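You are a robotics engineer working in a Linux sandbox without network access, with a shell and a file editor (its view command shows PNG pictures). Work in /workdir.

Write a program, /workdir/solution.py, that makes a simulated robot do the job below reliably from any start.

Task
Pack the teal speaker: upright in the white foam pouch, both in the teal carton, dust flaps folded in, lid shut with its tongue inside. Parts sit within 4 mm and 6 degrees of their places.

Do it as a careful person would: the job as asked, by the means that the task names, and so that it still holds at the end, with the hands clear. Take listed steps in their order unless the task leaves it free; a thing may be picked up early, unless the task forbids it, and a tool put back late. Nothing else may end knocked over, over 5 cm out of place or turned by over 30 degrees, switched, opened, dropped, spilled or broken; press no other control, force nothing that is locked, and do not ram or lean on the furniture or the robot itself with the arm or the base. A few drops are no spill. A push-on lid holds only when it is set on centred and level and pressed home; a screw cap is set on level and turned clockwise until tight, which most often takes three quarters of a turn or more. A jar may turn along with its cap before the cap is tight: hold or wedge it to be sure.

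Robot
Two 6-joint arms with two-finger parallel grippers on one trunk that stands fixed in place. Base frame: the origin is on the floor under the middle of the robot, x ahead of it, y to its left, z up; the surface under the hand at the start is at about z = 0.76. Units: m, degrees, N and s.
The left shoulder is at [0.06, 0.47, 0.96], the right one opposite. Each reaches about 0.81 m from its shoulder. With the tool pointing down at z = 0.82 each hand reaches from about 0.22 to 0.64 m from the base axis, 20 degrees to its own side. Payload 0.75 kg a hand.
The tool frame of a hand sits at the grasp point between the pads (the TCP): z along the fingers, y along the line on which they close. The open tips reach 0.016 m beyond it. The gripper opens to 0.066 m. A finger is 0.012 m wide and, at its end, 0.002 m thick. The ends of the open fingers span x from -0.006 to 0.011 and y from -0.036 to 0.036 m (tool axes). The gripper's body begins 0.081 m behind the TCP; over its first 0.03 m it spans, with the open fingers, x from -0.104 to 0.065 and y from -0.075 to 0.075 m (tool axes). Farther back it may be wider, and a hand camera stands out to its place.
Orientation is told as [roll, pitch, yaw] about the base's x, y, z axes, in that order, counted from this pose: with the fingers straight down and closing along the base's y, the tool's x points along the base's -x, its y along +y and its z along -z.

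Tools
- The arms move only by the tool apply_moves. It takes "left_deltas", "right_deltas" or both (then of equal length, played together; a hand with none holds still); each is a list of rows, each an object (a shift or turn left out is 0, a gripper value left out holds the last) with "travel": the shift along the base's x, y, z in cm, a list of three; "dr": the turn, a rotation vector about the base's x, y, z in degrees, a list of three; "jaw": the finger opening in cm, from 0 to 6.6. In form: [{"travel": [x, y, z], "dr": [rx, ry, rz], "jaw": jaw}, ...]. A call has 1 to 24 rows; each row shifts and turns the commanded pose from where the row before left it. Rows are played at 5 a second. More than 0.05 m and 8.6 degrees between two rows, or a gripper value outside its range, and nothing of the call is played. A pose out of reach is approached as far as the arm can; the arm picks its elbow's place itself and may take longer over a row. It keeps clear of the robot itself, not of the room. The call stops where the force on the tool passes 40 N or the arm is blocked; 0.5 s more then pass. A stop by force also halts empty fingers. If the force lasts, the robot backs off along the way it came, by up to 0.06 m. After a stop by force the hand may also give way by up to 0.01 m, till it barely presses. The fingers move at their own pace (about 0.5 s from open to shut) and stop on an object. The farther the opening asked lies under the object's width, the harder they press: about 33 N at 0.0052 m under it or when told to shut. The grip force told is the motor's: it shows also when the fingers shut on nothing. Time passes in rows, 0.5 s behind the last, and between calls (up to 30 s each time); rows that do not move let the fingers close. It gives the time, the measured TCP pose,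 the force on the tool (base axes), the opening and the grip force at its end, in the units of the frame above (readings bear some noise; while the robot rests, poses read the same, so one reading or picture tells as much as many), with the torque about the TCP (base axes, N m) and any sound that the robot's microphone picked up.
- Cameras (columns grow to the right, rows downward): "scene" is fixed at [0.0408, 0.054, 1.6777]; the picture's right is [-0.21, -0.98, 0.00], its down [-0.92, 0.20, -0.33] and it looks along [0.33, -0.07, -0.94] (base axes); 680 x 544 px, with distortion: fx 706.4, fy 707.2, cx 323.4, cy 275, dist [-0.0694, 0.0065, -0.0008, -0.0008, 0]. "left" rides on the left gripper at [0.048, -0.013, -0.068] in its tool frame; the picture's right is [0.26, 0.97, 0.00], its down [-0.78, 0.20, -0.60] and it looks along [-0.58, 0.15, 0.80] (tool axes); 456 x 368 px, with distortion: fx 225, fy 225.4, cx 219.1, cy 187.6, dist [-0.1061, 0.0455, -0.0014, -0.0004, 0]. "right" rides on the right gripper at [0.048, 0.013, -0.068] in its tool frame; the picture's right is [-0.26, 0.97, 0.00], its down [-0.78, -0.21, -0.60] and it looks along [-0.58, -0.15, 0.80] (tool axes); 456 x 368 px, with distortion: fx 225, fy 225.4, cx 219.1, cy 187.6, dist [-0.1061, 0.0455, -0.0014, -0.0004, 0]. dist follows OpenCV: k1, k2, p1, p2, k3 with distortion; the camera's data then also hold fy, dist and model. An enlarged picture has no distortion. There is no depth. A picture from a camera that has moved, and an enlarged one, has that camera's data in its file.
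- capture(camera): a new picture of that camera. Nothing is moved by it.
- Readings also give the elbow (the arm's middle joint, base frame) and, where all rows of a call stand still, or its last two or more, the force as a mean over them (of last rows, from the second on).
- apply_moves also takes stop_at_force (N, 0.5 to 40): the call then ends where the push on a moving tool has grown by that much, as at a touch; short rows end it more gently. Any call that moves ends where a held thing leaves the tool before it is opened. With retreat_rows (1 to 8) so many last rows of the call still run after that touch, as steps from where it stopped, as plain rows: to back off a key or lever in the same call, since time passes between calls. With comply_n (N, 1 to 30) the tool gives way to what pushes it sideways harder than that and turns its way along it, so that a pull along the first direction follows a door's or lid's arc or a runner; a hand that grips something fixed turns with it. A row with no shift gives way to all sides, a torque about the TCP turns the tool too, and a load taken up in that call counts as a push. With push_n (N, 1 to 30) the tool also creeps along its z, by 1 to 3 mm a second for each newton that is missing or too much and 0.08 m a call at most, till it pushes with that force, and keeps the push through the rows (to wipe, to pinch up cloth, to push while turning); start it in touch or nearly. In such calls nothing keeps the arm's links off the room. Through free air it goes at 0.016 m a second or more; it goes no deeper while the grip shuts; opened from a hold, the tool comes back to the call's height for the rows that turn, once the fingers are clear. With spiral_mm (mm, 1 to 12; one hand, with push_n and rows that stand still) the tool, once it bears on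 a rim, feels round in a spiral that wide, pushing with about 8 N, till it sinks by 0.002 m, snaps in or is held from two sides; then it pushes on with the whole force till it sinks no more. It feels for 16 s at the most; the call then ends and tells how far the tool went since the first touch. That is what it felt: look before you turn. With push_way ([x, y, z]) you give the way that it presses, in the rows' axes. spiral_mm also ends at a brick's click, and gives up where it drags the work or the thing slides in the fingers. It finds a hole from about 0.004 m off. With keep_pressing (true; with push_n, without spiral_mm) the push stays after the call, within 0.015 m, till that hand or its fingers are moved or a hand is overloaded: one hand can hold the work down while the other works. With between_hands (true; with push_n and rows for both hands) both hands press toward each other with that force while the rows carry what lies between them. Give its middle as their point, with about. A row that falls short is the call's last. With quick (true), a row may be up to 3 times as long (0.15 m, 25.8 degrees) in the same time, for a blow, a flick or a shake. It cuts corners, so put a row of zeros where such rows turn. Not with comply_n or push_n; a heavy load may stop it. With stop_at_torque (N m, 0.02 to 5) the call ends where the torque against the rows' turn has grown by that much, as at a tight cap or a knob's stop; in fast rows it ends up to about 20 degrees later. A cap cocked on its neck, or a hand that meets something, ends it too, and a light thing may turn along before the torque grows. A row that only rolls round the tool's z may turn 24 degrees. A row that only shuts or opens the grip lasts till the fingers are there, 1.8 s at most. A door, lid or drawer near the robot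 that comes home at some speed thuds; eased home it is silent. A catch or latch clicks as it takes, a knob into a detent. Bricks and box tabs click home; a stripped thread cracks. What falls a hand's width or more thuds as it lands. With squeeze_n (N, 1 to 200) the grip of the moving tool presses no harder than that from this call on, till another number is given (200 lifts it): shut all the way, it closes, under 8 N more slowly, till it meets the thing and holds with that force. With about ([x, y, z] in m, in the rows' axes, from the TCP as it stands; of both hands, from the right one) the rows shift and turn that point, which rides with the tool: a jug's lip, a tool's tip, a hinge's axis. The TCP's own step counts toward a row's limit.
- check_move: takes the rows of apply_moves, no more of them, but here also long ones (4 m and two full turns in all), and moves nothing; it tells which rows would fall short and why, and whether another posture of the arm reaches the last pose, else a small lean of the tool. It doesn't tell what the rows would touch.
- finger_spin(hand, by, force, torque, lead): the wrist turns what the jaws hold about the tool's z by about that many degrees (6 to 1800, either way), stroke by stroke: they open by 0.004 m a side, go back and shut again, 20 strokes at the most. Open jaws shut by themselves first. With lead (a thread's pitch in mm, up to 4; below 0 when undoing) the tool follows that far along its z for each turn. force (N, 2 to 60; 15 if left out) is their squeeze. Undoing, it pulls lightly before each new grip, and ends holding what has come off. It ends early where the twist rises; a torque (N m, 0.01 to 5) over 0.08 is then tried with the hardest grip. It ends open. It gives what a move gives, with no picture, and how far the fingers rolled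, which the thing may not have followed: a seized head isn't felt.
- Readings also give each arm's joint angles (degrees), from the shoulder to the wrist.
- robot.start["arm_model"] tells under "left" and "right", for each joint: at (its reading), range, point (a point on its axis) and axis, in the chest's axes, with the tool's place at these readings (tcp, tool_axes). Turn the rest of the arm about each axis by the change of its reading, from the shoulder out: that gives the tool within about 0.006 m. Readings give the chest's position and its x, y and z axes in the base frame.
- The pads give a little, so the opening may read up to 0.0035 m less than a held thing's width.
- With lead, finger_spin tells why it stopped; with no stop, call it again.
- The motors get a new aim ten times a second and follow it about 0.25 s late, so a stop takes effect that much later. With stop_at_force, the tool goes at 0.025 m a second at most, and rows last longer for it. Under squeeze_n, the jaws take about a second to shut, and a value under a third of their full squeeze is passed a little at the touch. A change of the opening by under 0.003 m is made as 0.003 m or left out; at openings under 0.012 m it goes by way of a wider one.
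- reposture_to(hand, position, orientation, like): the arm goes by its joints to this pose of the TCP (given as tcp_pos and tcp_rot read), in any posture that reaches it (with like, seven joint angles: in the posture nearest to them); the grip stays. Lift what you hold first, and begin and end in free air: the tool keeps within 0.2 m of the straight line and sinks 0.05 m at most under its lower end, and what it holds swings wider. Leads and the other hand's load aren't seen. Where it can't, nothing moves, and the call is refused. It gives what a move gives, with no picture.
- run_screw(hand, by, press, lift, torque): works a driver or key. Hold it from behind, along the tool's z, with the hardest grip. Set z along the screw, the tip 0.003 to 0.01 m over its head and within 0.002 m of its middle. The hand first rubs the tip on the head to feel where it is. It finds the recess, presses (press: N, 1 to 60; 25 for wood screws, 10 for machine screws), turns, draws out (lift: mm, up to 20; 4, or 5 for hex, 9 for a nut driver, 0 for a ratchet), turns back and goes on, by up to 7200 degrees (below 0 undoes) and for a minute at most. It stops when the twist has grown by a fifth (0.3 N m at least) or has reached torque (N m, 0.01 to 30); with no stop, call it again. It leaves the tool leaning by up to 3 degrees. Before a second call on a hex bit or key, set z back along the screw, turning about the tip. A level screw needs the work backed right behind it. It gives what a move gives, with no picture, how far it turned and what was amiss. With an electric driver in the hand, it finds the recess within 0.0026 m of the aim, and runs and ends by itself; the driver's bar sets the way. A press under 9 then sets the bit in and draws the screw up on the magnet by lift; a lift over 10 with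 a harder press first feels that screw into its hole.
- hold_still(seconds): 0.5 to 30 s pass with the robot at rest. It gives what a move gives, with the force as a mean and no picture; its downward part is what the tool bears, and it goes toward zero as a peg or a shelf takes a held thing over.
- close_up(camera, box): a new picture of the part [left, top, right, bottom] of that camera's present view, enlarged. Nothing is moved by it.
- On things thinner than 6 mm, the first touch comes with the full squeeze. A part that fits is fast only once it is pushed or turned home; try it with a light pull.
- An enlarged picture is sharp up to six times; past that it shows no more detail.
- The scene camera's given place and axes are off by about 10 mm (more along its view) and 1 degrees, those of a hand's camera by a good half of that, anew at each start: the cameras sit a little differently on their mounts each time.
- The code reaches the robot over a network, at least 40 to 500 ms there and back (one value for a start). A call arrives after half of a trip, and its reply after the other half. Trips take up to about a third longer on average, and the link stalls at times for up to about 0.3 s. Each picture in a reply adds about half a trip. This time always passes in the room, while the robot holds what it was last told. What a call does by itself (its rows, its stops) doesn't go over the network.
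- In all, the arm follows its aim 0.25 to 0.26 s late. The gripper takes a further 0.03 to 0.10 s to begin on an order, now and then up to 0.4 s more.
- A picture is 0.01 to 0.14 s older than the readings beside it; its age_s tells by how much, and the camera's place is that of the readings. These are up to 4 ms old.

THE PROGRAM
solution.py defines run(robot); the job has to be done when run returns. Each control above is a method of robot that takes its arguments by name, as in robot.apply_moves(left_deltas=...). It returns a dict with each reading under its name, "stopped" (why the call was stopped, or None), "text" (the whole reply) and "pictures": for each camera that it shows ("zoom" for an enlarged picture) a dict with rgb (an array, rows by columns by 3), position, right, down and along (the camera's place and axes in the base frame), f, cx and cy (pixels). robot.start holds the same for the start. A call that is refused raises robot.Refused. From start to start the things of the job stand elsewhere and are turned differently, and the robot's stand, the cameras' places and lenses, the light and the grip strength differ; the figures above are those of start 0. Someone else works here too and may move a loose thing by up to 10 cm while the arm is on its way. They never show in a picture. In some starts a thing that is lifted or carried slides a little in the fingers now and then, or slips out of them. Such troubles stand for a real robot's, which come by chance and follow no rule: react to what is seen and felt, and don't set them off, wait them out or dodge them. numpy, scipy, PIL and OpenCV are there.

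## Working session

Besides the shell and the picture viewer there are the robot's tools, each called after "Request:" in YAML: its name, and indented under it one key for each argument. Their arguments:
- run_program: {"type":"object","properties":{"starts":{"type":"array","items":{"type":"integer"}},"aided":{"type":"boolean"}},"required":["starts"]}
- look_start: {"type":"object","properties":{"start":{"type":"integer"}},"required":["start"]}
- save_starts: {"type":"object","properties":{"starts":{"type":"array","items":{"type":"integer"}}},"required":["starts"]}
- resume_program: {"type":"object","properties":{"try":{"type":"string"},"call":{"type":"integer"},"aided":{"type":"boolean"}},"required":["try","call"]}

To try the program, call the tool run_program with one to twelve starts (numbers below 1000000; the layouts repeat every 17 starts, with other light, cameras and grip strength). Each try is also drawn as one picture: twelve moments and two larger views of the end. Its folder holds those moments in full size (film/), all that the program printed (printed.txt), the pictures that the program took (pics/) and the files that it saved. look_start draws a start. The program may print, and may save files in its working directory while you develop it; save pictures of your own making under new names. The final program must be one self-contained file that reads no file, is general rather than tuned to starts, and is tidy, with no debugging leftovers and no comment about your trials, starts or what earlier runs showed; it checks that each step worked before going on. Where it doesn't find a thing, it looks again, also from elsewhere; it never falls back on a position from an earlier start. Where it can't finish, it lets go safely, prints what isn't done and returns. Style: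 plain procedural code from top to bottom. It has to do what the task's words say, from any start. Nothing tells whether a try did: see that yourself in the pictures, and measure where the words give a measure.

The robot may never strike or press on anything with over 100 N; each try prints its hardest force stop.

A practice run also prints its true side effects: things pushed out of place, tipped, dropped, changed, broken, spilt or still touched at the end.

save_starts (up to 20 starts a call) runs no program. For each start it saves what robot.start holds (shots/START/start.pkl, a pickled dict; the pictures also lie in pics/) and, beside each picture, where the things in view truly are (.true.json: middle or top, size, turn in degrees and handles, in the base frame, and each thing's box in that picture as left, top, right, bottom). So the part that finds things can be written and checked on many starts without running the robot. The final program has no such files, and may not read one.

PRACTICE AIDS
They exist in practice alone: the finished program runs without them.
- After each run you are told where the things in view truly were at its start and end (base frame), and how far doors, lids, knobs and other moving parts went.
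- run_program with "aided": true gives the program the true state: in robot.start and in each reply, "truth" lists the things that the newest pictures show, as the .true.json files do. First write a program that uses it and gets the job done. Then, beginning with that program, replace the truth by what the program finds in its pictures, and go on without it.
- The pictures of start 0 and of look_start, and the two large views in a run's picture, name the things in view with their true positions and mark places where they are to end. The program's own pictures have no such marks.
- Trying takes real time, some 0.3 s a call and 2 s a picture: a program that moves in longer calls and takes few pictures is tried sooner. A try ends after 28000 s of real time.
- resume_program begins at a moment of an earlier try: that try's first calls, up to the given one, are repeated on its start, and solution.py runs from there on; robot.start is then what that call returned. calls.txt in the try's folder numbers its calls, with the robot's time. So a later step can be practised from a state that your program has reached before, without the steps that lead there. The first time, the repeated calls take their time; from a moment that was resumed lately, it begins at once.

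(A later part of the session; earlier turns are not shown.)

```bash
cd /workdir && cat src/a_base.py src/b_shapes.py src/c_vision.py
```

```text
"""Pack the teal speaker into the foam pouch and the teal carton, and shut the carton.

The things are found by fitting their outlines to pictures. Each hand calibrates itself
from its own camera before it touches anything, and every step is checked by a new look.
Poses are 4x4 matrices, lengths are in metres and angles in radians.
"""
import itertools

import cv2
import numpy as np
from numpy.linalg import inv, norm
from scipy.optimize import least_squares
from scipy.spatial.transform import Rotation

DEG = np.pi / 180
TABLE = 0.76


class Trouble(Exception):
    """A step did not go as meant; the job goes on from a new look at the bench."""


# ---------------------------------------------------------------- geometry

def rx(a):
    c, s = np.cos(a), np.sin(a)
    return np.array([[1, 0, 0], [0, c, -s], [0, s, c]])


def ry(a):
    c, s = np.cos(a), np.sin(a)
    return np.array([[c, 0, s], [0, 1, 0], [-s, 0, c]])


def rz(a):
    c, s = np.cos(a), np.sin(a)
    return np.array([[c, -s, 0], [s, c, 0], [0, 0, 1]])


def frame(R=np.eye(3), p=(0, 0, 0)):
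    T = np.eye(4)
    T[:3, :3], T[:3, 3] = R, p
    return T


def shift(x=0, y=0, z=0):
    return frame(p=(x, y, z))


def apply(T, points):
    return np.asarray(points) @ T[:3, :3].T + T[:3, 3]


def unit(v):
    return v / np.maximum(norm(v, axis=-1, keepdims=True), 1e-12)


def turn(vector):
    return Rotation.from_rotvec(vector).as_matrix()


def from_six(x):
    return frame(turn(x[3:]), x[:3])


def to_six(T):
    return np.r_[T[:3, 3], Rotation.from_matrix(T[:3, :3]).as_rotvec()]


def blend(A, B, u):
    step = to_six(inv(A) @ B)
    return A @ from_six(u * step)


def yaw_of(T):
    return np.arctan2(T[1, 0] - T[0, 1], T[0, 0] + T[1, 1])


def tilt_of(T):
    return np.arccos(np.clip(T[2, 2], -1, 1))


def levelled(T, height):
    """The pose stood upright about the point at that height on its axis."""
    return frame(rz(yaw_of(T)), apply(T, [0, 0, height]) - [0, 0, height])


# ---------------------------------------------------------------- shapes
# A mesh has vertices V, triangles F, their colours C and edges E (two vertices, two
# triangles). A thing's frame lies in the middle of its foot, with x along its length.
# Its 'form' holds what can change in its shape: the carton's folds, the foam's width.

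NOTHING, DARK, SHADE, TEAL, WHITE = range(5)
HEIGHT = {'speaker': 0.085, 'pouch': 0.090, 'carton': 0.117}
HALF_SIZE = {'speaker': (0.0435, 0.026), 'pouch': (0.0504, 0.031), 'carton': (0.0565, 0.035)}
FLAP_HINGE, FLAP_LENGTH = (0.0555, 0.116), 0.038
LID_HINGE, LID_LENGTH, TONGUE_LENGTH = (-0.034, 0.118), 0.0667, 0.016
FLAPS, LID, TONGUE = (0, 1), 2, 3                    # the folds: flap at +x, flap at -x, lid, tongue
OPEN_FOLDS = np.array([132, 132, 141, 100]) * DEG
LATER_FOLDS = np.array([[42, 42, 141, 100], [42, 42, 100, 35], [10, 10, 28, 40], [0, 0, 0, 88]]) * DEG
TIP = np.array([0.0036, 0, 0.016])                   # middle of the fingertips, tool axes
WIDE = 0.066
FLIPS = (np.eye(4), frame(rz(np.pi)))


def loft(loops, colours, T=np.eye(4)):
    """A closed mesh through loops of points; colours are: first cap, each band, last cap."""
    n, last = len(loops[0]), (len(loops) - 1) * len(loops[0])
    faces = [(0, i + 1, i, colours[0]) for i in range(1, n - 1)]
    faces += [(last, last + i, last + i + 1, colours[-1]) for i in range(1, n - 1)]
    for k, i in itertools.product(range(len(loops) - 1), range(n)):
        a, b = k * n + i, k * n + (i + 1) % n
        faces += [(a, b, b + n, colours[k + 1]), (a, b + n, a + n, colours[k + 1])]
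    V, F, C = apply(T, np.concatenate(loops)), np.array(faces)[:, :3], np.array(faces)[:, 3]
    if np.linalg.det(V[F]).sum() < 0:
        F = F[:, ::-1]
    sides = {}
    for f, corners in enumerate(F):
        for i in range(3):
            sides.setdefault(tuple(sorted((corners[i], corners[i - 1]))), []).append(f)
    return dict(V=V, F=F, C=C, E=np.array([ends + tuple(f) for ends, f in sides.items()]))


def join(meshes):
    nv = np.cumsum([0] + [len(m['V']) for m in meshes])
    nf = np.cumsum([0] + [len(m['F']) for m in meshes])
    return dict(V=np.concatenate([m['V'] for m in meshes]),
                C=np.concatenate([m['C'] for m in meshes]),
                F=np.concatenate([m['F'] + v for m, v in zip(meshes, nv)]),
                E=np.concatenate([m['E'] + [v, v, f, f] for m, v, f in zip(meshes, nv, nf)]))


def moved(mesh, T):
    return dict(mesh, V=apply(T, mesh['V']))


def rect(x0, x1, y0, y1):
    return [(x0, y0), (x1, y0), (x1, y1), (x0, y1)]


def rounded(a, b, r, z, n=4):
    return [(sx * (a - r) + r * np.cos(u + k * np.pi / 2), sy * (b - r) + r * np.sin(u + k * np.pi / 2), z)
            for k, (sx, sy) in enumerate([(1, 1), (-1, 1), (-1, -1), (1, -1)])
            for u in np.linspace(0, np.pi / 2, n)]


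def slab(outline, z0, z1, colours, T=np.eye(4)):
    return loft([[(x, y, z) for x, y in outline] for z in (z0, z1)], colours, T)


def speaker_mesh(form=()):
    a, b, h, r = HALF_SIZE['speaker'][0], 0.0252, HEIGHT['speaker'], 0.0062
    levels = [(r - r * np.sin(u), r - r * np.cos(u)) for u in np.linspace(0.12, np.pi / 2, 4)]
    levels += [(inset, h - z) for inset, z in levels[::-1]]
    body = loft([rounded(a - i, b - i, r - i, z) for i, z in levels], [TEAL] * 9)
    grille = loft([rounded(0.0392, 0.0378, 0.004, y, 3) for y in (0.023, 0.0268)], [DARK] * 3,
                  frame(rx(np.pi / 2), [0, 0, 0.042]))
    knob = slab([(0.0104 * np.cos(u) - 0.0121, 0.0104 * np.sin(u)) for u in np.arange(16) * np.pi / 8],
                h, 0.0953, [DARK] * 3)
    key = slab(rect(0.0098, 0.0254, -0.0058, 0.0058), h, 0.0867, [DARK] * 3)
    return join([body, grille, knob, key])


def pouch_mesh(form):
    (a, b), h, r, w = HALF_SIZE['pouch'], HEIGHT['pouch'], 0.0077, 0.0031
    return loft([rounded(a, b, r, 0), rounded(a, b, r, h), rounded(a - w, b - w, r - w, h),
                 rounded(a - w, b - w, r - w, w)], [WHITE, WHITE, WHITE, SHADE, SHADE], np.diag([1, *form, 1, 1]))


def carton_mesh(folds):
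    """The carton with its flaps, lid and tongue; a lowered lid darkens what is under it."""
    (a, b), h, w, band, up = HALF_SIZE['carton'], HEIGHT['carton'], 0.0015, 0.096, rx(np.pi / 2)
    shade, teal, white = (SHADE, TEAL, WHITE) if folds[LID] > 60 * DEG else (DARK, DARK, DARK)
    flaps, body = [], [slab(rect(-a, a, -b, b), 0, w, [DARK, DARK, shade])]
    for end, fold in zip((1, -1), folds):
        wall = frame(rz((end + 1) * np.pi / 2) @ up)
        body.append(slab(rect(-a, a, 0, band), b - w, b, [shade, SHADE, WHITE], wall))
        body.append(slab(rect(-a, a, band, h), b - w, b, [shade, SHADE, TEAL], wall))
        body.append(slab(rect(-b, b, 0, FLAP_HINGE[1]), a - w, a + 1e-5, [shade, TEAL, TEAL],
                         frame(rz(end * np.pi / 2) @ up)))
        flap = [(0, -0.033), (-end * FLAP_LENGTH, -0.0297), (-end * FLAP_LENGTH, 0.020), (0, 0.0335)]
        flaps.append(slab(flap, -w / 2, w / 2, [white, white, teal],
                          frame(ry(end * fold), [end * FLAP_HINGE[0], 0, FLAP_HINGE[1]])))
    hinge = frame(rx(folds[LID]), [0, *LID_HINGE])
    lid = slab(rect(-a, a, 0, LID_LENGTH - w / 2), -w / 2, w / 2, [white, WHITE, TEAL], hinge)
    half = [(0.0545, 0), (0.0545, TONGUE_LENGTH / 2), (0.048, TONGUE_LENGTH)]
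    tongue = slab(half + [(-x, y) for x, y in half[::-1]], -w / 2, w / 2, [white, WHITE, WHITE],
                  hinge @ frame(rx(-folds[TONGUE]), [0, LID_LENGTH, 0]))
    return join([*body, *flaps, lid, tongue])


def fingers_mesh(form):
    sections = [(0.016, rect(-0.0014, 0.0086, -0.0002, 0.0016)),
                (-0.038, rect(-0.0222, 0.018, 0.0059, 0.0291)),
                (-0.060, rect(-0.030, 0.026, 0.008, 0.032))]
    return join([loft([[(x, side * (form[0] / 2 + y), z) for x, y in outline] for z, outline in sections],
                      [DARK] * 4) for side in (1, -1)])


BUILD = {'speaker': speaker_mesh, 'pouch': pouch_mesh, 'carton': carton_mesh}
FIRST_FORM = {'speaker': np.zeros(0), 'pouch': np.ones(1), 'carton': OPEN_FOLDS}


# ---------------------------------------------------------------- vision
# Poses and meshes in this part are in the camera's frame.

def camera_of(pic):
    x = unit(np.asarray(pic['right']))
    z = unit(pic['along'] - x * (x @ pic['along']))
    return frame(np.stack([x, np.cross(z, x), z], 1), pic['position'])


def pixels(pic, P):
    z = np.maximum(P[..., 2], 1e-3)
    x, y = P[..., 0] / z, P[..., 1] / z
    if 'dist' in pic:
        k1, k2, p1, p2, k3 = pic['dist']
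        r2 = np.minimum(x * x + y * y, 3)
        g = 1 + r2 * (k1 + r2 * (k2 + r2 * k3))
        x, y = (x * g + 2 * p1 * x * y + p2 * (r2 + 2 * x * x),
                y * g + p1 * (r2 + 2 * y * y) + 2 * p2 * x * y)
    return np.stack([pic['f'] * x + pic['cx'], pic.get('fy', pic['f']) * y + pic['cy']], -1)


def in_view(pic, uv, margin=4):
    return ((uv > margin) & (uv < np.array(pic['rgb'].shape[1::-1]) - 1 - margin)).all(-1)


def channels(pic):
    """Whiteness, tealness and log brightness of a picture."""
    if 'channels' not in pic:
        rgb = cv2.GaussianBlur(pic['rgb'].astype(np.float32), (0, 0), 0.8) / 255
        teal = np.clip(rgb[..., 1:].min(2) - rgb[..., 0], 0, 1) * 1.6
        pic['channels'] = np.stack([rgb.min(2), teal, np.log(rgb.mean(2) + 0.1)], -1)
    return pic['channels']


def sample(image, uv):
    rows = np.float32(uv).reshape(-1, uv.shape[-2], 2)
    values = [cv2.remap(image, part, None, cv2.INTER_LINEAR, borderMode=cv2.BORDER_REPLICATE)
              for part in np.array_split(rows, 1 + len(rows) // 30000)]
    return np.concatenate(values).reshape(uv.shape[:-1] + image.shape[2:])


def first_hit(mesh, rays):
    """How far along each ray the mesh is met (in ray lengths), its colour there and the triangle."""
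    corners = mesh['V'][mesh['F']]
    volume = np.linalg.det(corners)
    front = volume < 0
    corners = corners[front]
    a, b, c = (np.float32(rays) @ np.float32(np.cross(corners[:, i], corners[:, i - 1]).T) for i in range(3))
    nearness = np.where((a >= 0) & (b >= 0) & (c >= 0), (a + b + c) / -volume[front], 0)
    best, face = nearness.max(1), np.flatnonzero(front)[nearness.argmax(1)]
    return 1 / np.maximum(best, 1e-6), np.where(best > 0, mesh['C'][face], NOTHING), face


def pick_rows(table, keep):
    return {key: column[keep] for key, column in table.items()}


def outline(mesh, T, others=(), step=0.003):
    """The visible edge points P of a mesh at pose T, in the mesh's own frame.

    Each lies at the share u between two vertices. The normal N points from the colour 'low' to
    the colour 'high'.
    """
    mesh = moved(mesh, T)
    V, E, C = mesh['V'], mesh['E'], mesh['C']
    front = np.linalg.det(V[mesh['F']]) < 0
    one, two = front[E[:, 2]], front[E[:, 3]]
    E = E[(one != two) | (one & two & (C[E[:, 2]] != C[E[:, 3]]))]
    start, span = V[E[:, 0]], V[E[:, 1]] - V[E[:, 0]]
    count = np.round(norm(np.cross(unit(start), span), axis=1) / step + 0.15).astype(int)
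    k = np.repeat(np.arange(len(E)), count)
    u = (np.concatenate([np.arange(n) for n in count]) + 0.5) / count[k]
    P = start[k] + u[:, None] * span[k]
    N = unit(np.cross(P, span[k]))
    rays = np.concatenate([P + 0.0006 * N, P - 0.0006 * N, P])
    depth, (a, b, _), face = (column.reshape(3, -1) for column in first_hit(join([mesh, *others]), rays))
    hidden = (1 - depth) * norm(P, axis=1)
    keep = (a != b) & (hidden[2] < 0.003) & ((hidden < 0.008) | (face < len(C))).all(0) & (P[:, 2] > 0.02)
    N = np.where((a > b)[:, None], N, -N)
    return pick_rows(dict(P=apply(inv(T), P), N=N @ T[:3, :3], high=np.maximum(a, b), low=np.minimum(a, b),
                          ends=E[k, :2], u=u[:, None]), keep)


def is_strong(edges):
    """Which edge points have a bright colour against a dark one, or teal against any."""
    high, low = edges['high'], edges['low']
    return (high == TEAL) | (low == TEAL) | ((high > DARK) & (low <= DARK))


def contrast(edges, rise):
    """The rise across each edge point in the channels that tell its two colours apart."""
    high, low = edges['high'][:, None], edges['low'][:, None]
    return np.select([high == TEAL, low == TEAL, high == DARK],
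                     [rise[..., 1], rise[..., 0] - rise[..., 1], np.abs(rise[..., 2])], rise[..., 0])


def on_screen(pic, T, edges):
    P = apply(T, edges['P'])
    uv = pixels(pic, P)
    along = unit(pixels(pic, P + 1e-4 * np.cross(unit(P), edges['N'] @ T[:3, :3].T)) - uv)
    return uv, np.stack([along[:, 1], -along[:, 0]], 1)


def match_edges(pic, T, edges, reach):
    """For each edge point, the picture's edge within reach pixels: its place, normal and weight."""
    uv, n = on_screen(pic, T, edges)
    each = np.arange(len(uv))
    s = np.arange(-int(reach) - 3.0, int(reach) + 4)
    line = uv[:, None] + s[None, :, None] * n[:, None]
    profile = sum(sample(channels(pic), line + k * (n[:, None, ::-1] * [1, -1])) for k in (-1.5, 0, 1.5)) / 3
    rise = contrast(edges, profile[:, 2:] - profile[:, :-2])
    peak = (rise[:, 1:-1] >= rise[:, 2:]) & (rise[:, 1:-1] >= rise[:, :-2])
    j = (peak * np.minimum(rise[:, 1:-1], 0.25 + 0.1 * rise[:, 1:-1]) * np.exp(-0.7 * (s[2:-2] / reach) ** 2)).argmax(1)
    a, b, c = (rise[each, j + k] for k in range(3))
    offset = s[j + 2] + np.clip(0.5 * (a - c) / np.minimum(a - 2 * b + c, -1e-6), -0.5, 0.5)
    weight = np.clip((b - 0.015) / 0.08, 0, 1) * peak[each, j] * in_view(pic, uv)
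    weight *= np.where((edges['high'] == WHITE) & (edges['low'] == SHADE), 0.5, 1)
    return uv + offset[:, None] * n, n, weight


def fit(pic, build, T, form, others, spread, reach=0.008, use=None):
    """Refine a pose and a form by the picture's edges; spread tells how far each may change.

    Returns both, and the share of the visible outline that the picture bears out.
    """
    middle = frame(p=build(form)['V'].mean(0))
    before, after, x = T @ middle, inv(middle), np.r_[np.zeros(6), form]
    start, prior = x, np.diag(np.asarray(spread) ** -2.0)
    scale = pic['f'] / norm(before[:3, 3])
    for width in np.geomspace(reach, 0.0008, 7):
        width = max(width * scale, 2.5)
        mesh = build(form)
        edges = outline(mesh, T, others)
        edges = pick_rows(edges, use(edges) if use else edges['high'] > DARK)
        if len(edges['P']) < 10:
            return T, form, 0
        goal, n, weight = match_edges(pic, T, edges, width)
        bends = np.zeros((*edges['P'].shape, len(form)))
        for k, change in enumerate(np.eye(len(form))):
            slope = ((build(form + 1e-4 * change)['V'] - mesh['V']) / 1e-4)[edges['ends']]
            bends[..., k] = slope[:, 0] + edges['u'] * (slope[:, 1] - slope[:, 0])

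        def miss(x):
            P = apply(before @ from_six(x[:6]) @ after, edges['P'] + bends @ (x[6:] - form))
            return ((pixels(pic, P) - goal) * n).sum(1)

        for part in (0.6, 0.4, 0.3, 0.25):
            r = miss(x)
            J = np.stack([miss(x + 1e-5 * v) - r for v in np.eye(len(x))], 1) / 1e-5
            w = weight / (1 + (r / (part * width)) ** 2) ** 2 / (0.6 * width) ** 2
            x = x - np.linalg.solve(J.T @ (J * w[:, None]) + prior, J.T @ (w * r) + prior @ (x - start))
        good = (np.abs(miss(x)) < max(1.5, 0.0008 * scale)) & (weight > 0.2)
        T, form = before @ from_six(x[:6]) @ after, x[6:]
    counted = in_view(pic, goal) & (True if use else is_strong(edges))
    return T, form, (good & counted).sum() / max(counted.sum(), 30)


def best_of(fits):
    return max(fits, key=lambda entry: entry[2], default=(None, None, 0))


def support(pic, mesh, T, others, shifts):
    """How well the picture shows each strong edge point in view, from -1 to 1, for each shift."""
    edges = outline(mesh, T, others, step=0.006)
    edges = pick_rows(edges, is_strong(edges))
    if len(edges['P']) < 4:
        return np.zeros((1, len(shifts)))
    across = on_screen(pic, T, edges)[1][:, None] * max(1.5, 0.0025 * pic['f'] / norm(T[:3, 3]))
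    uv = pixels(pic, apply(T, edges['P'])[:, None] + shifts)
    rise = sample(channels(pic), uv + across) - sample(channels(pic), uv - across)
    return np.clip(contrast(edges, rise) / 0.25, -1, 1) * in_view(pic, uv)


def search(pic, mesh, T, shifts, yaws, others=()):
    """The best of some shifts and turns about the pose T, as (score, pose)."""
    found = []
    for yaw in yaws:
        score = support(pic, mesh, T @ frame(rz(yaw)), others, shifts @ T[:3, :3].T).mean(0)
        found.append((score.max(), T @ frame(rz(yaw), shifts[score.argmax()])))
    return max(found, key=lambda entry: entry[0])


def search_folds(pic, T, folds, others):
    """Try all angles of each of the carton's folds in turn for the best match of teal and white.

    White does not speak for a dust flap, as the pale floor may lie behind it.
    """
    rays = apply(T, [0, -0.02, HEIGHT['carton']]) + grid(0.12, 0.003) @ rz(0.3)
    rays = rays[in_view(pic, pixels(pic, rays))]
    white, teal, _ = sample(channels(pic), pixels(pic, rays)[None])[0].T
    teal, white = np.clip((teal - 0.6 * white - 0.1) / 0.1, -1, 1), np.clip((white - 0.35) / 0.1, -1, 1)
    behind, colour_behind, _ = first_hit(join(others), rays)

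    def score(trial):
        depth, colour, _ = first_hit(moved(carton_mesh(trial), T), rays)
        colour = np.where(depth < behind, colour, colour_behind)
        gain = np.minimum(white, 0 if part in FLAPS else 1)[colour == WHITE].sum() + teal[colour == TEAL].sum()
        return gain - 20 * min(norm(trial - folds), 0.5)

    for part in (LID, *FLAPS, TONGUE, LID):
        trials = np.tile(folds, (33, 1))
        trials[:, part] = np.linspace(0, OPEN_FOLDS[part] + 12 * DEG, len(trials))
        folds = max([folds, *trials], key=score)
    return folds


def grid(span, step, axes=2):
    line = np.arange(-span, span + step / 2, step)
    return np.stack(np.meshgrid(line, line, line if axes == 3 else 0), -1).reshape(-1, 3)


def enlarge(robot, name, lens, points, margin=6):
    """An enlarged picture round some points, or None if they are out of the camera's view."""
    size = np.array(lens['rgb'].shape[1::-1])
    uv = pixels(lens, points)
    low, high = np.maximum(uv.min(0) - margin, 0), np.minimum(uv.max(0) + margin, size)
    if (high - low).min() < 20:
        return None
    return robot.close_up(camera=name, box=[int(v) for v in (*low, *high)])['pictures']['zoom']


def padded(mesh, pad):
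    """The corners of a box round the mesh."""
    return np.array(list(itertools.product(*zip(mesh['V'].min(0) - pad, mesh['V'].max(0) + pad))))
```

```bash
cd /workdir && cat src/d_arm.py src/e_look.py
```

```text
# ---------------------------------------------------------------- arms
# The joints' readings are off by constant angles ('offset'), and the camera sits off its
# given place ('mount'). Both are found from pictures. 'hand' poses are true ones.

DOWN = np.diag([-1.0, 1.0, -1.0])
TOOL_AXES = ry(-np.pi / 2) @ DOWN
PLAY = np.array([0.30, 0.80, 0.42, 0.09, 0.12, 0.26]) * DEG    # half the friction's dead band
LOWEST = np.array([-170, -100, 26, -170, 15, -171]) * DEG
HIGHEST = np.array([170, 66, 165, 170, 122, 171]) * DEG
EASY_ELBOW = 45 * DEG                                           # a straighter arm is unsteady
OVER_ALL = 0.21                                                 # a height over all things


def forward(arm, q):
    upper, fore, tool, crank = arm['links']
    R = rz(q[0]) @ ry(q[1] + q[2] - np.pi / 2)
    wrist = arm['shoulder'] + (rz(q[0]) @ ry(q[1] + crank))[:, 2] * upper + R[:, 0] * fore
    R = R @ rx(q[3]) @ ry(q[4]) @ rx(q[5]) @ TOOL_AXES
    return frame(R, wrist + tool * R[:, 2])


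def inverse(arm, T):
    """The joint angles for a tool pose; out of reach, the arm comes out stretched."""
    upper, fore, tool, crank = arm['links']
    w = T[:3, 3] - tool * T[:3, 2] - arm['shoulder']
    d = min(norm(w), upper + fore - 1e-6)
    waist = np.arctan2(w[1], w[0])
    lift = np.arctan2(norm(w[:2]), w[2]) - np.arccos((upper**2 + d * d - fore**2) / (2 * upper * d)) - crank
    elbow = np.arccos((d * d - upper**2 - fore**2) / (2 * upper * fore)) + crank
    M = (rz(waist) @ ry(lift + elbow - np.pi / 2)).T @ T[:3, :3] @ TOOL_AXES.T
    return np.array([waist, lift, elbow, np.arctan2(M[1, 0], -M[2, 0]), np.arccos(np.clip(M[0, 0], -1, 1)),
                     np.arctan2(M[0, 1], M[0, 2])])


def tool_read(reply, side):
    R = Rotation.from_euler('xyz', reply[side + '_tcp_rot'], degrees=True).as_matrix()
    return frame(R @ DOWN, reply[side + '_tcp_pos'])


def new_arm(robot, side):
    model, chest = robot.start['arm_model'][side], np.array(robot.start['chest position'])
    shoulder, elbow, wrist = (np.array(model['point'][i]) for i in (1, 3, 5))
    crank = np.arctan2(norm((elbow - shoulder)[:2]) * np.sign((elbow - shoulder)[:2] @ (wrist - shoulder)[:2]),
                       (elbow - shoulder)[2]) - model['at'][1] * DEG
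    tool, lens = tool_read(robot.start, side), robot.start['pictures'][side]
    given = inv(tool) @ camera_of(lens)
    arm = dict(robot=robot, side=side, shoulder=np.round(chest + shoulder, 3), lens=lens,
               links=(norm(elbow - shoulder), norm(wrist - elbow), norm(model['tcp'] - wrist), crank),
               given=given, mount=given, offset=np.zeros(6), trim=np.eye(4), views=[], ready=False, held=None,
               brightest=0, aim=tool, sag=np.zeros(6), gap=robot.start[side + '_grip_width'])
    arm['q'] = inverse(arm, tool)
    return arm


def hand(arm, q=None):
    return forward(arm, (arm['q'] if q is None else q) + arm['offset']) @ arm['trim']


def joints_for(arm, H):
    return inverse(arm, H @ inv(arm['trim'])) - arm['offset']


def reaches(arm, H, spare=0):
    q = joints_for(arm, H)
    return bool((q > LOWEST + spare).all() and (q < HIGHEST - spare).all())


def drive(arm, path, jaw=None, touching=False, rest=0, **options):
    """Play a path of joint angles, then so many rows of rest.

    The command leads each moving joint by its friction, and by the sag that earlier moves showed.
    """
    side, start = arm['side'], arm['q']
    rows, aim, expected, way = [], arm['aim'], start, np.zeros(6)
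    for q in path:
        gone = q - expected
        way = np.sign(gone) * ((np.abs(gone) > 0.05 * DEG) | (gone * way > 0))
        last, aim, expected = aim, forward(arm, q + arm['sag'] + way * PLAY), expected + np.abs(way) * gone
        step = to_six(inv(last) @ aim)
        count = int(max(norm(step[:3]) / 0.048, norm(step[3:]) / (8.4 * DEG))) + 1
        travel, spin = last[:3, :3] @ step[:3] * 100 / count, last[:3, :3] @ step[3:] / DEG / count
        rows += [dict(travel=travel.tolist(), dr=spin.tolist()) for _ in range(count)]
    rows += [{} for _ in range(rest if rows else max(rest, 1))]
    if jaw is not None:
        rows[0]['jaw'] = jaw * 100
    for first in range(0, len(rows), 24):
        reply = arm['robot'].apply_moves(**{side + '_deltas': rows[first:first + 24]}, **options)
        if reply['stopped']:
            break
    tool = tool_read(reply, side)
    arm.update(q=inverse(arm, tool), gap=reply[side + '_grip_width'], aim=tool if reply['stopped'] else aim)
    if reply['stopped']:
        if 'left the tool' in reply['stopped']:
            forget_load(arm)
        raise Trouble('the %s arm was stopped: %s' % (side, reply['stopped']))
    if not touching:
        trust = np.interp(np.abs(expected - start).max(), [2 * DEG, 20 * DEG], [0.5, 0.9])
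        arm['sag'] = np.clip(arm['sag'] + trust * (expected - arm['q']), -3 * DEG, 3 * DEG)
    return reply


def forget_load(arm):
    if arm['held'] and arm['held']['name'] == 'pouch':
        reshape(arm['held'], FIRST_FORM['pouch'])
    arm['held'] = None


def nudge(arm, step, rows=1, rest=1):
    """Shift the command a little; unlike a new aim, this cannot overshoot."""
    deltas = [dict(travel=(step * 100 / rows).tolist())] * rows + [{}] * rest
    reply = arm['robot'].apply_moves(**{arm['side'] + '_deltas': deltas})
    arm.update(q=inverse(arm, tool_read(reply, arm['side'])), aim=shift(*step) @ arm['aim'])


def eased(count):
    """Shares of a way that begin and end gently."""
    speed = np.minimum(1, np.minimum(np.arange(1, count + 3), np.arange(count + 2, 0, -1)) / 3)
    return np.cumsum(speed) / speed.sum()


def line_to(arm, H, step, start=None):
    """Joint angles along a straight line to the pose H, with the wrist kept within its range."""
    qa = arm['q'] if start is None else joints_for(arm, start)
    qb = joints_for(arm, H)
    A, B = hand(arm, np.r_[qa[:5], 0]), hand(arm, np.r_[qb[:5], 0])
    length = max(norm(B[:3, 3] - A[:3, 3]) / step, np.abs(qb - qa).max() / (250 * DEG * step))
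    path = []
    for u in eased(int(length) + 1) if length > 0.05 else ():
        spin = (1 - u) * qa[5] + u * qb[5]
        q = joints_for(arm, blend(A, B, u))
        path.append(np.r_[q[:5], spin + q[5]])
    return path


def move(arm, poses, step=0.03, **options):
    """Go in straight lines through some poses."""
    path = []
    for start, H in zip([None, *poses], poses):
        path += line_to(arm, H, step, start)
    return drive(arm, path, **options)


def settle(arm, H, point, within=0.0008, below=0.005):
    """Correct by the readings till that point of the hand is in its place.

    Small misses are left to the wrist, whose joints have the least friction.
    """
    for _ in range(6):
        now = hand(arm)
        miss, twist = apply(H, point) - apply(now, point), yaw_of(H @ inv(now))
        wrist = apply(now, [0, 0, -arm['links'][2]])
        lever = apply(now, point) - wrist
        swing = turn(np.cross(lever, miss * [1, 1, 0]) / (lever @ lever) - twist * unit(lever))
        goal = frame(swing, wrist) @ frame(p=-wrist) @ now
        if not -0.0025 < miss[2] < below or tilt_of(H @ inv(goal)) > 1.2 * DEG:
            goal = shift(z=-np.clip(miss[2], 0, below) * (miss[2] < below)) @ H
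        elif norm(miss[:2]) < within and abs(twist) < 0.5 * DEG:
            break
        drive(arm, [joints_for(arm, goal)], rest=1)


def set_jaw(arm, gap, **options):
    return drive(arm, [], jaw=gap, touching=True, rest=2, **options)


def leaned(arm, H, point, most, elbow=LOWEST[2]):
    """The pose leaned about a point of the hand till the elbow is bent that far, or None."""
    pivot = apply(H, point)
    axis = unit(np.cross(pivot - arm['shoulder'], [0, 0, 1]))
    for lean in np.linspace(0, most, int(most / (1.5 * DEG)) + 2):
        pose = frame(turn(lean * axis), pivot) @ frame(p=-pivot) @ H
        if joints_for(arm, pose)[2] > elbow:
            return pose if reaches(arm, pose) else None
    return None


def within_reach(arm, H, point, most):
    """The pose, leaned by a share of the allowed angle for a steady arm, or by all of it for reach."""
    for share, elbow in ((0.5, EASY_ELBOW), (0.7, 35 * DEG), (1, LOWEST[2])):
        pose = leaned(arm, H, point, share * most, elbow)
        if pose is not None:
            return pose
    raise Trouble('the %s arm does not reach its work' % arm['side'])


def lowest_point(arm):
    """The foot of what the hand holds, or else its fingertips."""
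    return arm['hold'][:3, 3] if arm['held'] else TIP


def lifted(arm, H, height):
    """The pose raised till its lowest point is that high over the bench."""
    point = lowest_point(arm)
    H = shift(z=max(0, TABLE + height - apply(H, point)[2])) @ H
    pose = leaned(arm, H, point, 40 * DEG, 32 * DEG)
    return H if pose is None else pose


def drawn_back(arm, distance):
    """The hand's pose drawn back along its fingers."""
    return lifted(arm, hand(arm) @ shift(z=-distance), 0)


def park(arm):
    """Take the hand out of the way and out of the scene camera's view of the work."""
    H = frame(DOWN, [0.30, 0.50 * np.sign(arm['shoulder'][1]), 1.05])
    if norm(hand(arm)[:3, 3] - H[:3, 3]) > 0.03:
        low = apply(hand(arm), lowest_point(arm))[2] < TABLE + OVER_ALL - 0.02
        back = drawn_back(arm, 0.06 * (low and not arm['held']))
        move(arm, [back, lifted(arm, back, OVER_ALL), H], step=0.025 if arm['held'] else 0.045)


# ---------------------------------------------------------------- finding the things

MAT_DEPTH = 0.28
FREE = [0.03] * 3 + [0.1] * 3                        # how far a fit may shift and turn a pose
STANDING = [0.03, 0.03, 0.0005, 0.002, 0.002, 0.1]
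FORM_SPREAD = {'speaker': [], 'pouch': [1e-4], 'carton': [0.05] * 4}


def new_things():
    things = {name: dict(name=name, pose=None, touches=0, carried=0, contents=[]) for name in BUILD}
    for name, thing in things.items():
        reshape(thing, FIRST_FORM[name])
    return things


def reshape(thing, form):
    """Give a thing its form, its mesh and points along its edges to keep clear of."""
    mesh = BUILD[thing['name']](form)
    ends = mesh['V'][mesh['E'][:, :2]]
    points = np.concatenate([ends[:, 0] + u * (ends[:, 1] - ends[:, 0]) for u in np.linspace(0, 1, 12)])
    points = points[np.unique(np.round(points / 0.008), axis=0, return_index=True)[1]]
    thing.update(form=np.array(form), mesh=mesh, points=points)


def meshes_of(things, view, but=()):
    """The meshes of the things with a known place, as seen from a camera at that pose."""
    return [moved(thing['mesh'], inv(view) @ thing['pose']) for thing in things.values()
            if thing['pose'] is not None and thing['name'] not in but]


def find_on_bench(pic, view, thing):
    """Search a picture of the bench for a thing; returns its pose or None."""
    name, top = thing['name'], HEIGHT[thing['name']]
    white, teal = channels(pic)[..., 0] > 0.3, channels(pic)[..., 1] > 0.3
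    share = cv2.blur(np.float32(teal if name == 'speaker' else white | teal), (25, 25))
    shifts, loaded = grid(0.04, 0.004), name == 'carton' and thing['contents']
    for form in [thing['form'], *LATER_FOLDS] if loaded else [thing['form']]:
        yaws = np.arange(0, 180 if name == 'pouch' else 360, 6) * DEG
        if loaded and form[LID] < 120 * DEG:
            yaws = np.arange(-72, 73, 6) * DEG
        mesh, found = BUILD[name](form), []
        for x, y in itertools.product(np.arange(0.25, 0.66, 0.08), np.arange(-0.32, 0.33, 0.08)):
            T = inv(view) @ shift(x, y, TABLE)
            uv = pixels(pic, apply(T, shifts + [0, 0, top]))
            likely = (sample(share, uv[None])[0] > 0.3) & in_view(pic, uv)
            if likely.any():
                found.append(search(pic, mesh, T, shifts[likely], yaws))
        T, _, quality = best_of(fit(pic, BUILD[name], T, form, (), [0.03] * 5 + [0.2] + FORM_SPREAD[name])
                                for _, T in sorted(found, key=lambda entry: -entry[0])[:8])
        if quality > 0.74 and tilt_of(view @ T) < 10 * DEG:
            reshape(thing, form)
            ray = apply(view @ T, [0, 0, top]) - view[:3, 3]
            place = view[:3, 3] + ray * (TABLE + top - view[2, 3]) / ray[2]
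            return frame(rz(yaw_of(view @ T)), place - [0, 0, top])
    return None


def find_by_hand(arms, thing):
    """Search the bench for a thing from several places with the hands' cameras."""
    for arm in arms:
        park(arm)
    for arm, aside in itertools.product(arms, (0.18, 0.03)):
        R = ry(5 * DEG) @ DOWN
        H = leaned(arm, frame(R, [0.30, aside * np.sign(arm['shoulder'][1]), TABLE + 0.30]), TIP, 30 * DEG)
        if H is not None and not arm['held']:
            move(arm, [H], step=0.045, jaw=WIDE)
            pic = arm['robot'].capture(camera=arm['side'])['pictures'][arm['side']]
            pose = find_on_bench(pic, hand(arm) @ arm['mount'], thing)
            park(arm)
            if pose is not None:
                return pose
    raise Trouble('the %s is not in sight' % thing['name'])


def work_area(pic, things):
    """The corners of the patch of the black mat from its near edge to the farthest of the things.

    The near edge may be hidden or dark, so it is reckoned from the far one, where the green bench begins.
    """
    feet = np.concatenate([apply(thing['pose'], rounded(*HALF_SIZE[name], 0, 0)) for name, thing in things.items()])
    low, high = feet.min(0)[:2], feet.max(0)[:2]
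    x, y = np.meshgrid(np.arange(0.45, low[0] + MAT_DEPTH + 0.04, 0.002), np.arange(-0.25, 0.25, 0.004))
    points = apply(inv(camera_of(pic)), np.stack([x, y, np.full_like(x, TABLE)], -1))
    rgb = np.log(sample(np.float32(pic['rgb']), pixels(pic, points)) + 8)
    step = np.float32([[-1] * 8 + [0] * 3 + [1] * 8]) / 8
    greener = np.median(cv2.filter2D(np.clip(rgb[..., 1] - rgb[..., 0], -0.4, 0.4), -1, step), axis=0)
    if greener.max() > 0.08:
        low[0] = min(low[0], x[0, greener.argmax()] - MAT_DEPTH)
    return np.array([low - [0, 0.02], high + [0, 0.02]])


def find_fingers(arm):
    """Find where the camera sits on the hand from the outline of the open fingers.

    They are as dark as the mat, so each pixel is taken from the brightest of all pictures so far.
    """
    form, T = np.array([arm['gap']]), inv(arm['given'])
    pic = arm['robot'].close_up(camera=arm['side'], box=[0, 0, *arm['lens']['rgb'].shape[1::-1]])['pictures']['zoom']
    arm['brightest'] = np.maximum(arm['brightest'], pic['rgb'])
    pic = dict(pic, rgb=arm['brightest'])

    def near_tips(edges):
        return edges['P'][:, 2] > -0.025

    edges = outline(fingers_mesh(form), T, step=0.002)
    edges = pick_rows(edges, near_tips(edges))
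    smooth = cv2.GaussianBlur(channels(pic)[..., 2], (0, 0), 1.2)
    slopes = np.stack([cv2.Sobel(smooth, cv2.CV_32F, 1, 0), cv2.Sobel(smooth, cv2.CV_32F, 0, 1)], -1) / 4
    shifts, scores = grid(0.018, 0.001, axes=3), []
    for some in np.array_split(shifts, 20):
        slope = sample(slopes, pixels(pic, apply(T, edges['P'])[None] + some[:, None]))
        darker = np.maximum(-(slope * on_screen(pic, T, edges)[1]).sum(-1), 0)
        scores.append(np.minimum(darker * (darker / (norm(slope, axis=-1) + 1e-6)) ** 4, 0.06).mean(1))
    T = frame(p=shifts[np.concatenate(scores).argmax()]) @ T
    arm['mount'] = inv(fit(pic, fingers_mesh, T, form, (), [0.01] * 3 + [0.006] * 3 + [1e-6], 0.0015, near_tips)[0])


def calibrate(arm):
    """Find the joints' offsets: things stand upright on the bench and stay put between views."""
    def misses(x):
        trim, out, last = from_six(x[6:]), [x / np.repeat([1.5 * DEG, 0.001, 0.5 * DEG], [6, 3, 3])], {}
        for key, q, seen in arm['views']:
            T = forward(arm, q + x[:6]) @ trim @ arm['mount'] @ seen
            noise = 0.6 * DEG if key[0] == 'carton' else 0.3 * DEG
            out += [T[:2, 2] / noise, [(T[2, 3] - TABLE - HEIGHT[key[0]]) / 0.003]]
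            if key in last:
                out.append(to_six(inv(last[key]) @ T)[[0, 1, 2, 5]] / [0.0005, 0.0005, 0.001, 0.2 * DEG])
            last[key] = T
        return np.concatenate(out)

    x = np.r_[arm['offset'], to_six(arm['trim'])]
    for scale in (8, 1.5):
        x = least_squares(misses, x, loss='cauchy', f_scale=scale, x_scale=0.01, max_nfev=15).x
    arm['offset'], arm['trim'] = x[:6], from_six(x[6:])


def hand_picture(arm, points):
    """An enlarged picture from the hand's camera round some points in the base frame."""
    if arm['held']:
        points = np.r_[points, apply(hand(arm) @ arm['hold'], padded(arm['held']['mesh'], 0.008))]
    pic = enlarge(arm['robot'], arm['side'], arm['lens'], apply(inv(hand(arm) @ arm['mount']), points))
    if pic is None:
        raise Trouble('the %s hand does not see its work' % arm['side'])
    arm['q'] = inverse(arm, camera_of(pic) @ inv(arm['given']))
    return pic, hand(arm) @ arm['mount']


def in_hand(arm):
    """The meshes of the fingers and of what they hold, in the camera's frame."""
    meshes = [fingers_mesh([arm['gap']])]
    if arm['held']:
        meshes.append(moved(arm['held']['mesh'], arm['hold']))
    return [moved(mesh, inv(arm['mount'])) for mesh in meshes]


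def check_load(arm):
    if arm['held'] and arm['held']['name'] != 'carton' and arm['gap'] < 0.03:
        name = arm['held']['name']
        forget_load(arm)
        raise Trouble('the %s is not in the fingers' % name)


def measure_hold(arm, things, pic):
    """See how the load sits in the fingers, where it may have slid or swung; False if it is not made out.

    The empty pouch gives too much to be measured, and the carton is held too near.
    """
    check_load(arm)
    thing = arm['held']
    if thing['name'] == 'carton' or thing['name'] == 'pouch' and not thing['contents']:
        return True
    others = in_hand(arm)[:1] + meshes_of(things, hand(arm) @ arm['mount'])
    spread = [0.01] * 3 + [0.05] * 3 + [0.03] * len(thing['form'])
    for slide, swing in ((0, 0), (0.008, 0), (0, 12), (0, -12), (0, 25), (0, -25)):
        start = frame(ry(swing * DEG), TIP) @ frame(p=-TIP) @ arm['hold'] @ shift(z=-slide)
        T, form, quality = fit(pic, BUILD[thing['name']], inv(arm['mount']) @ start, thing['form'], others, spread, 0.006)
        if quality > 0.6:
            arm['hold'] = arm['mount'] @ T
            reshape(thing, form)
            return True
    return False


def look(arm, things, name, doubt=0.015, spread=STANDING, needed=True, least=0.62):
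    """Measure a standing thing with the hand's camera; doubt is how far off it may be.

    Returns the picture and the thing's pose in the camera's frame.
    """
    thing, top = things[name], HEIGHT[name]
    for doubt in (doubt, 0.07) if needed else (doubt,):
        pic, view = hand_picture(arm, apply(thing['pose'], padded(thing['mesh'], doubt)))
        if arm['held'] and not measure_hold(arm, things, pic):
            raise Trouble('the %s has moved in the fingers' % arm['held']['name'])
        others, form = in_hand(arm) + meshes_of(things, view, but=[name]), thing['form']
        yaws = np.linspace(-1, 1, 7) * min(300 * doubt, 15) * DEG
        T = search(pic, thing['mesh'], inv(view) @ thing['pose'], grid(doubt, 0.002), yaws, others)[1]
        if name == 'carton':
            if needed and thing['contents']:
                form = search_folds(pic, T, form, others + [moved(mesh, T) for mesh in thing['contents']])
            form = np.where(np.abs(form - OPEN_FOLDS) < 10 * DEG, OPEN_FOLDS, form)
        T, form, quality = fit(pic, BUILD[name], T, form, others, spread + FORM_SPREAD[name], min(doubt, 0.008))
        if quality > least and tilt_of(view @ T) < 10 * DEG:
            break
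    else:
        if needed:
            raise Trouble('the %s is not where it was seen before' % name)
        return pic, None
    if spread is FREE and quality > 0.8 and len(arm['views']) < 14:
        arm['views'].append(((name, thing['touches']), arm['q'], T @ shift(z=top)))
        calibrate(arm)
    thing['pose'] = levelled(hand(arm) @ arm['mount'] @ T, top)
    reshape(thing, form)
    return pic, T


def bearing(arm, point):
    return np.arctan2(point[1] - arm['shoulder'][1], point[0] - arm['shoulder'][0])


def viewpoint(arm, thing, yaw, distance, lean=0):
    """A pose from which the hand's camera sees a thing's top past the fingertips, or None."""
    target = apply(thing['pose'], [0, 0, HEIGHT[thing['name']]])
    sight = distance * unit(np.array([-0.25, 0, 1])) + arm['mount'][:3, 3]
    sight += np.array([-0.03, 0, 0.04]) * (thing['name'] == 'carton')
    for lean in np.arange(lean, 50 * DEG, 3 * DEG):
        R = turn(-lean * rz(bearing(arm, target))[:, 1]) @ rz(yaw) @ DOWN
        H = frame(R, target - R @ sight)
        H = shift(z=max(0, TABLE + OVER_ALL + 0.03 * np.sin(lean) - apply(H, TIP)[2])) @ H
        if reaches(arm, H, spare=8 * DEG):
            return H
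    return None


def view_from_above(arm, things, name, yaw=None, doubt=0.02):
    """Move the empty hand over a thing, turned to about that yaw, and look at it."""
    thing = things[name]
    yaw = yaw_of(hand(arm) @ frame(DOWN)) if yaw is None else yaw
    for yaw in (yaw, bearing(arm, thing['pose'][:3, 3])):
        H = viewpoint(arm, thing, yaw, 0.19)
        if H is not None:
            move(arm, [lifted(arm, hand(arm), OVER_ALL), H], step=0.04, jaw=WIDE, squeeze_n=200)
            whole = name == 'pouch' or name == 'carton' and thing['form'][:3].min() > 120 * DEG
            return look(arm, things, name, doubt, FREE if whole else STANDING)
    raise Trouble('the %s arm cannot look at the %s' % (arm['side'], name))


def get_ready(arm, things, name):
    """Calibrate an arm by looking at a thing from several sides."""
    find_fingers(arm)
    for swing, distance, lean in ((0, 0.23, 8), (-80, 0.19, 0), (-20, 0.27, 28), (80, 0.19, 0), (20, 0.18, 0)):
        yaw = bearing(arm, things[name]['pose'][:3, 3]) + swing * DEG
        H = viewpoint(arm, things[name], yaw, distance, lean * DEG)
        if H is not None:
            move(arm, [H], step=0.04)
            if len(arm['views']) < 3:
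                find_fingers(arm)
            look(arm, things, name, 0.025 if arm['views'] else 0.06, FREE)
    arm['ready'] = True
```

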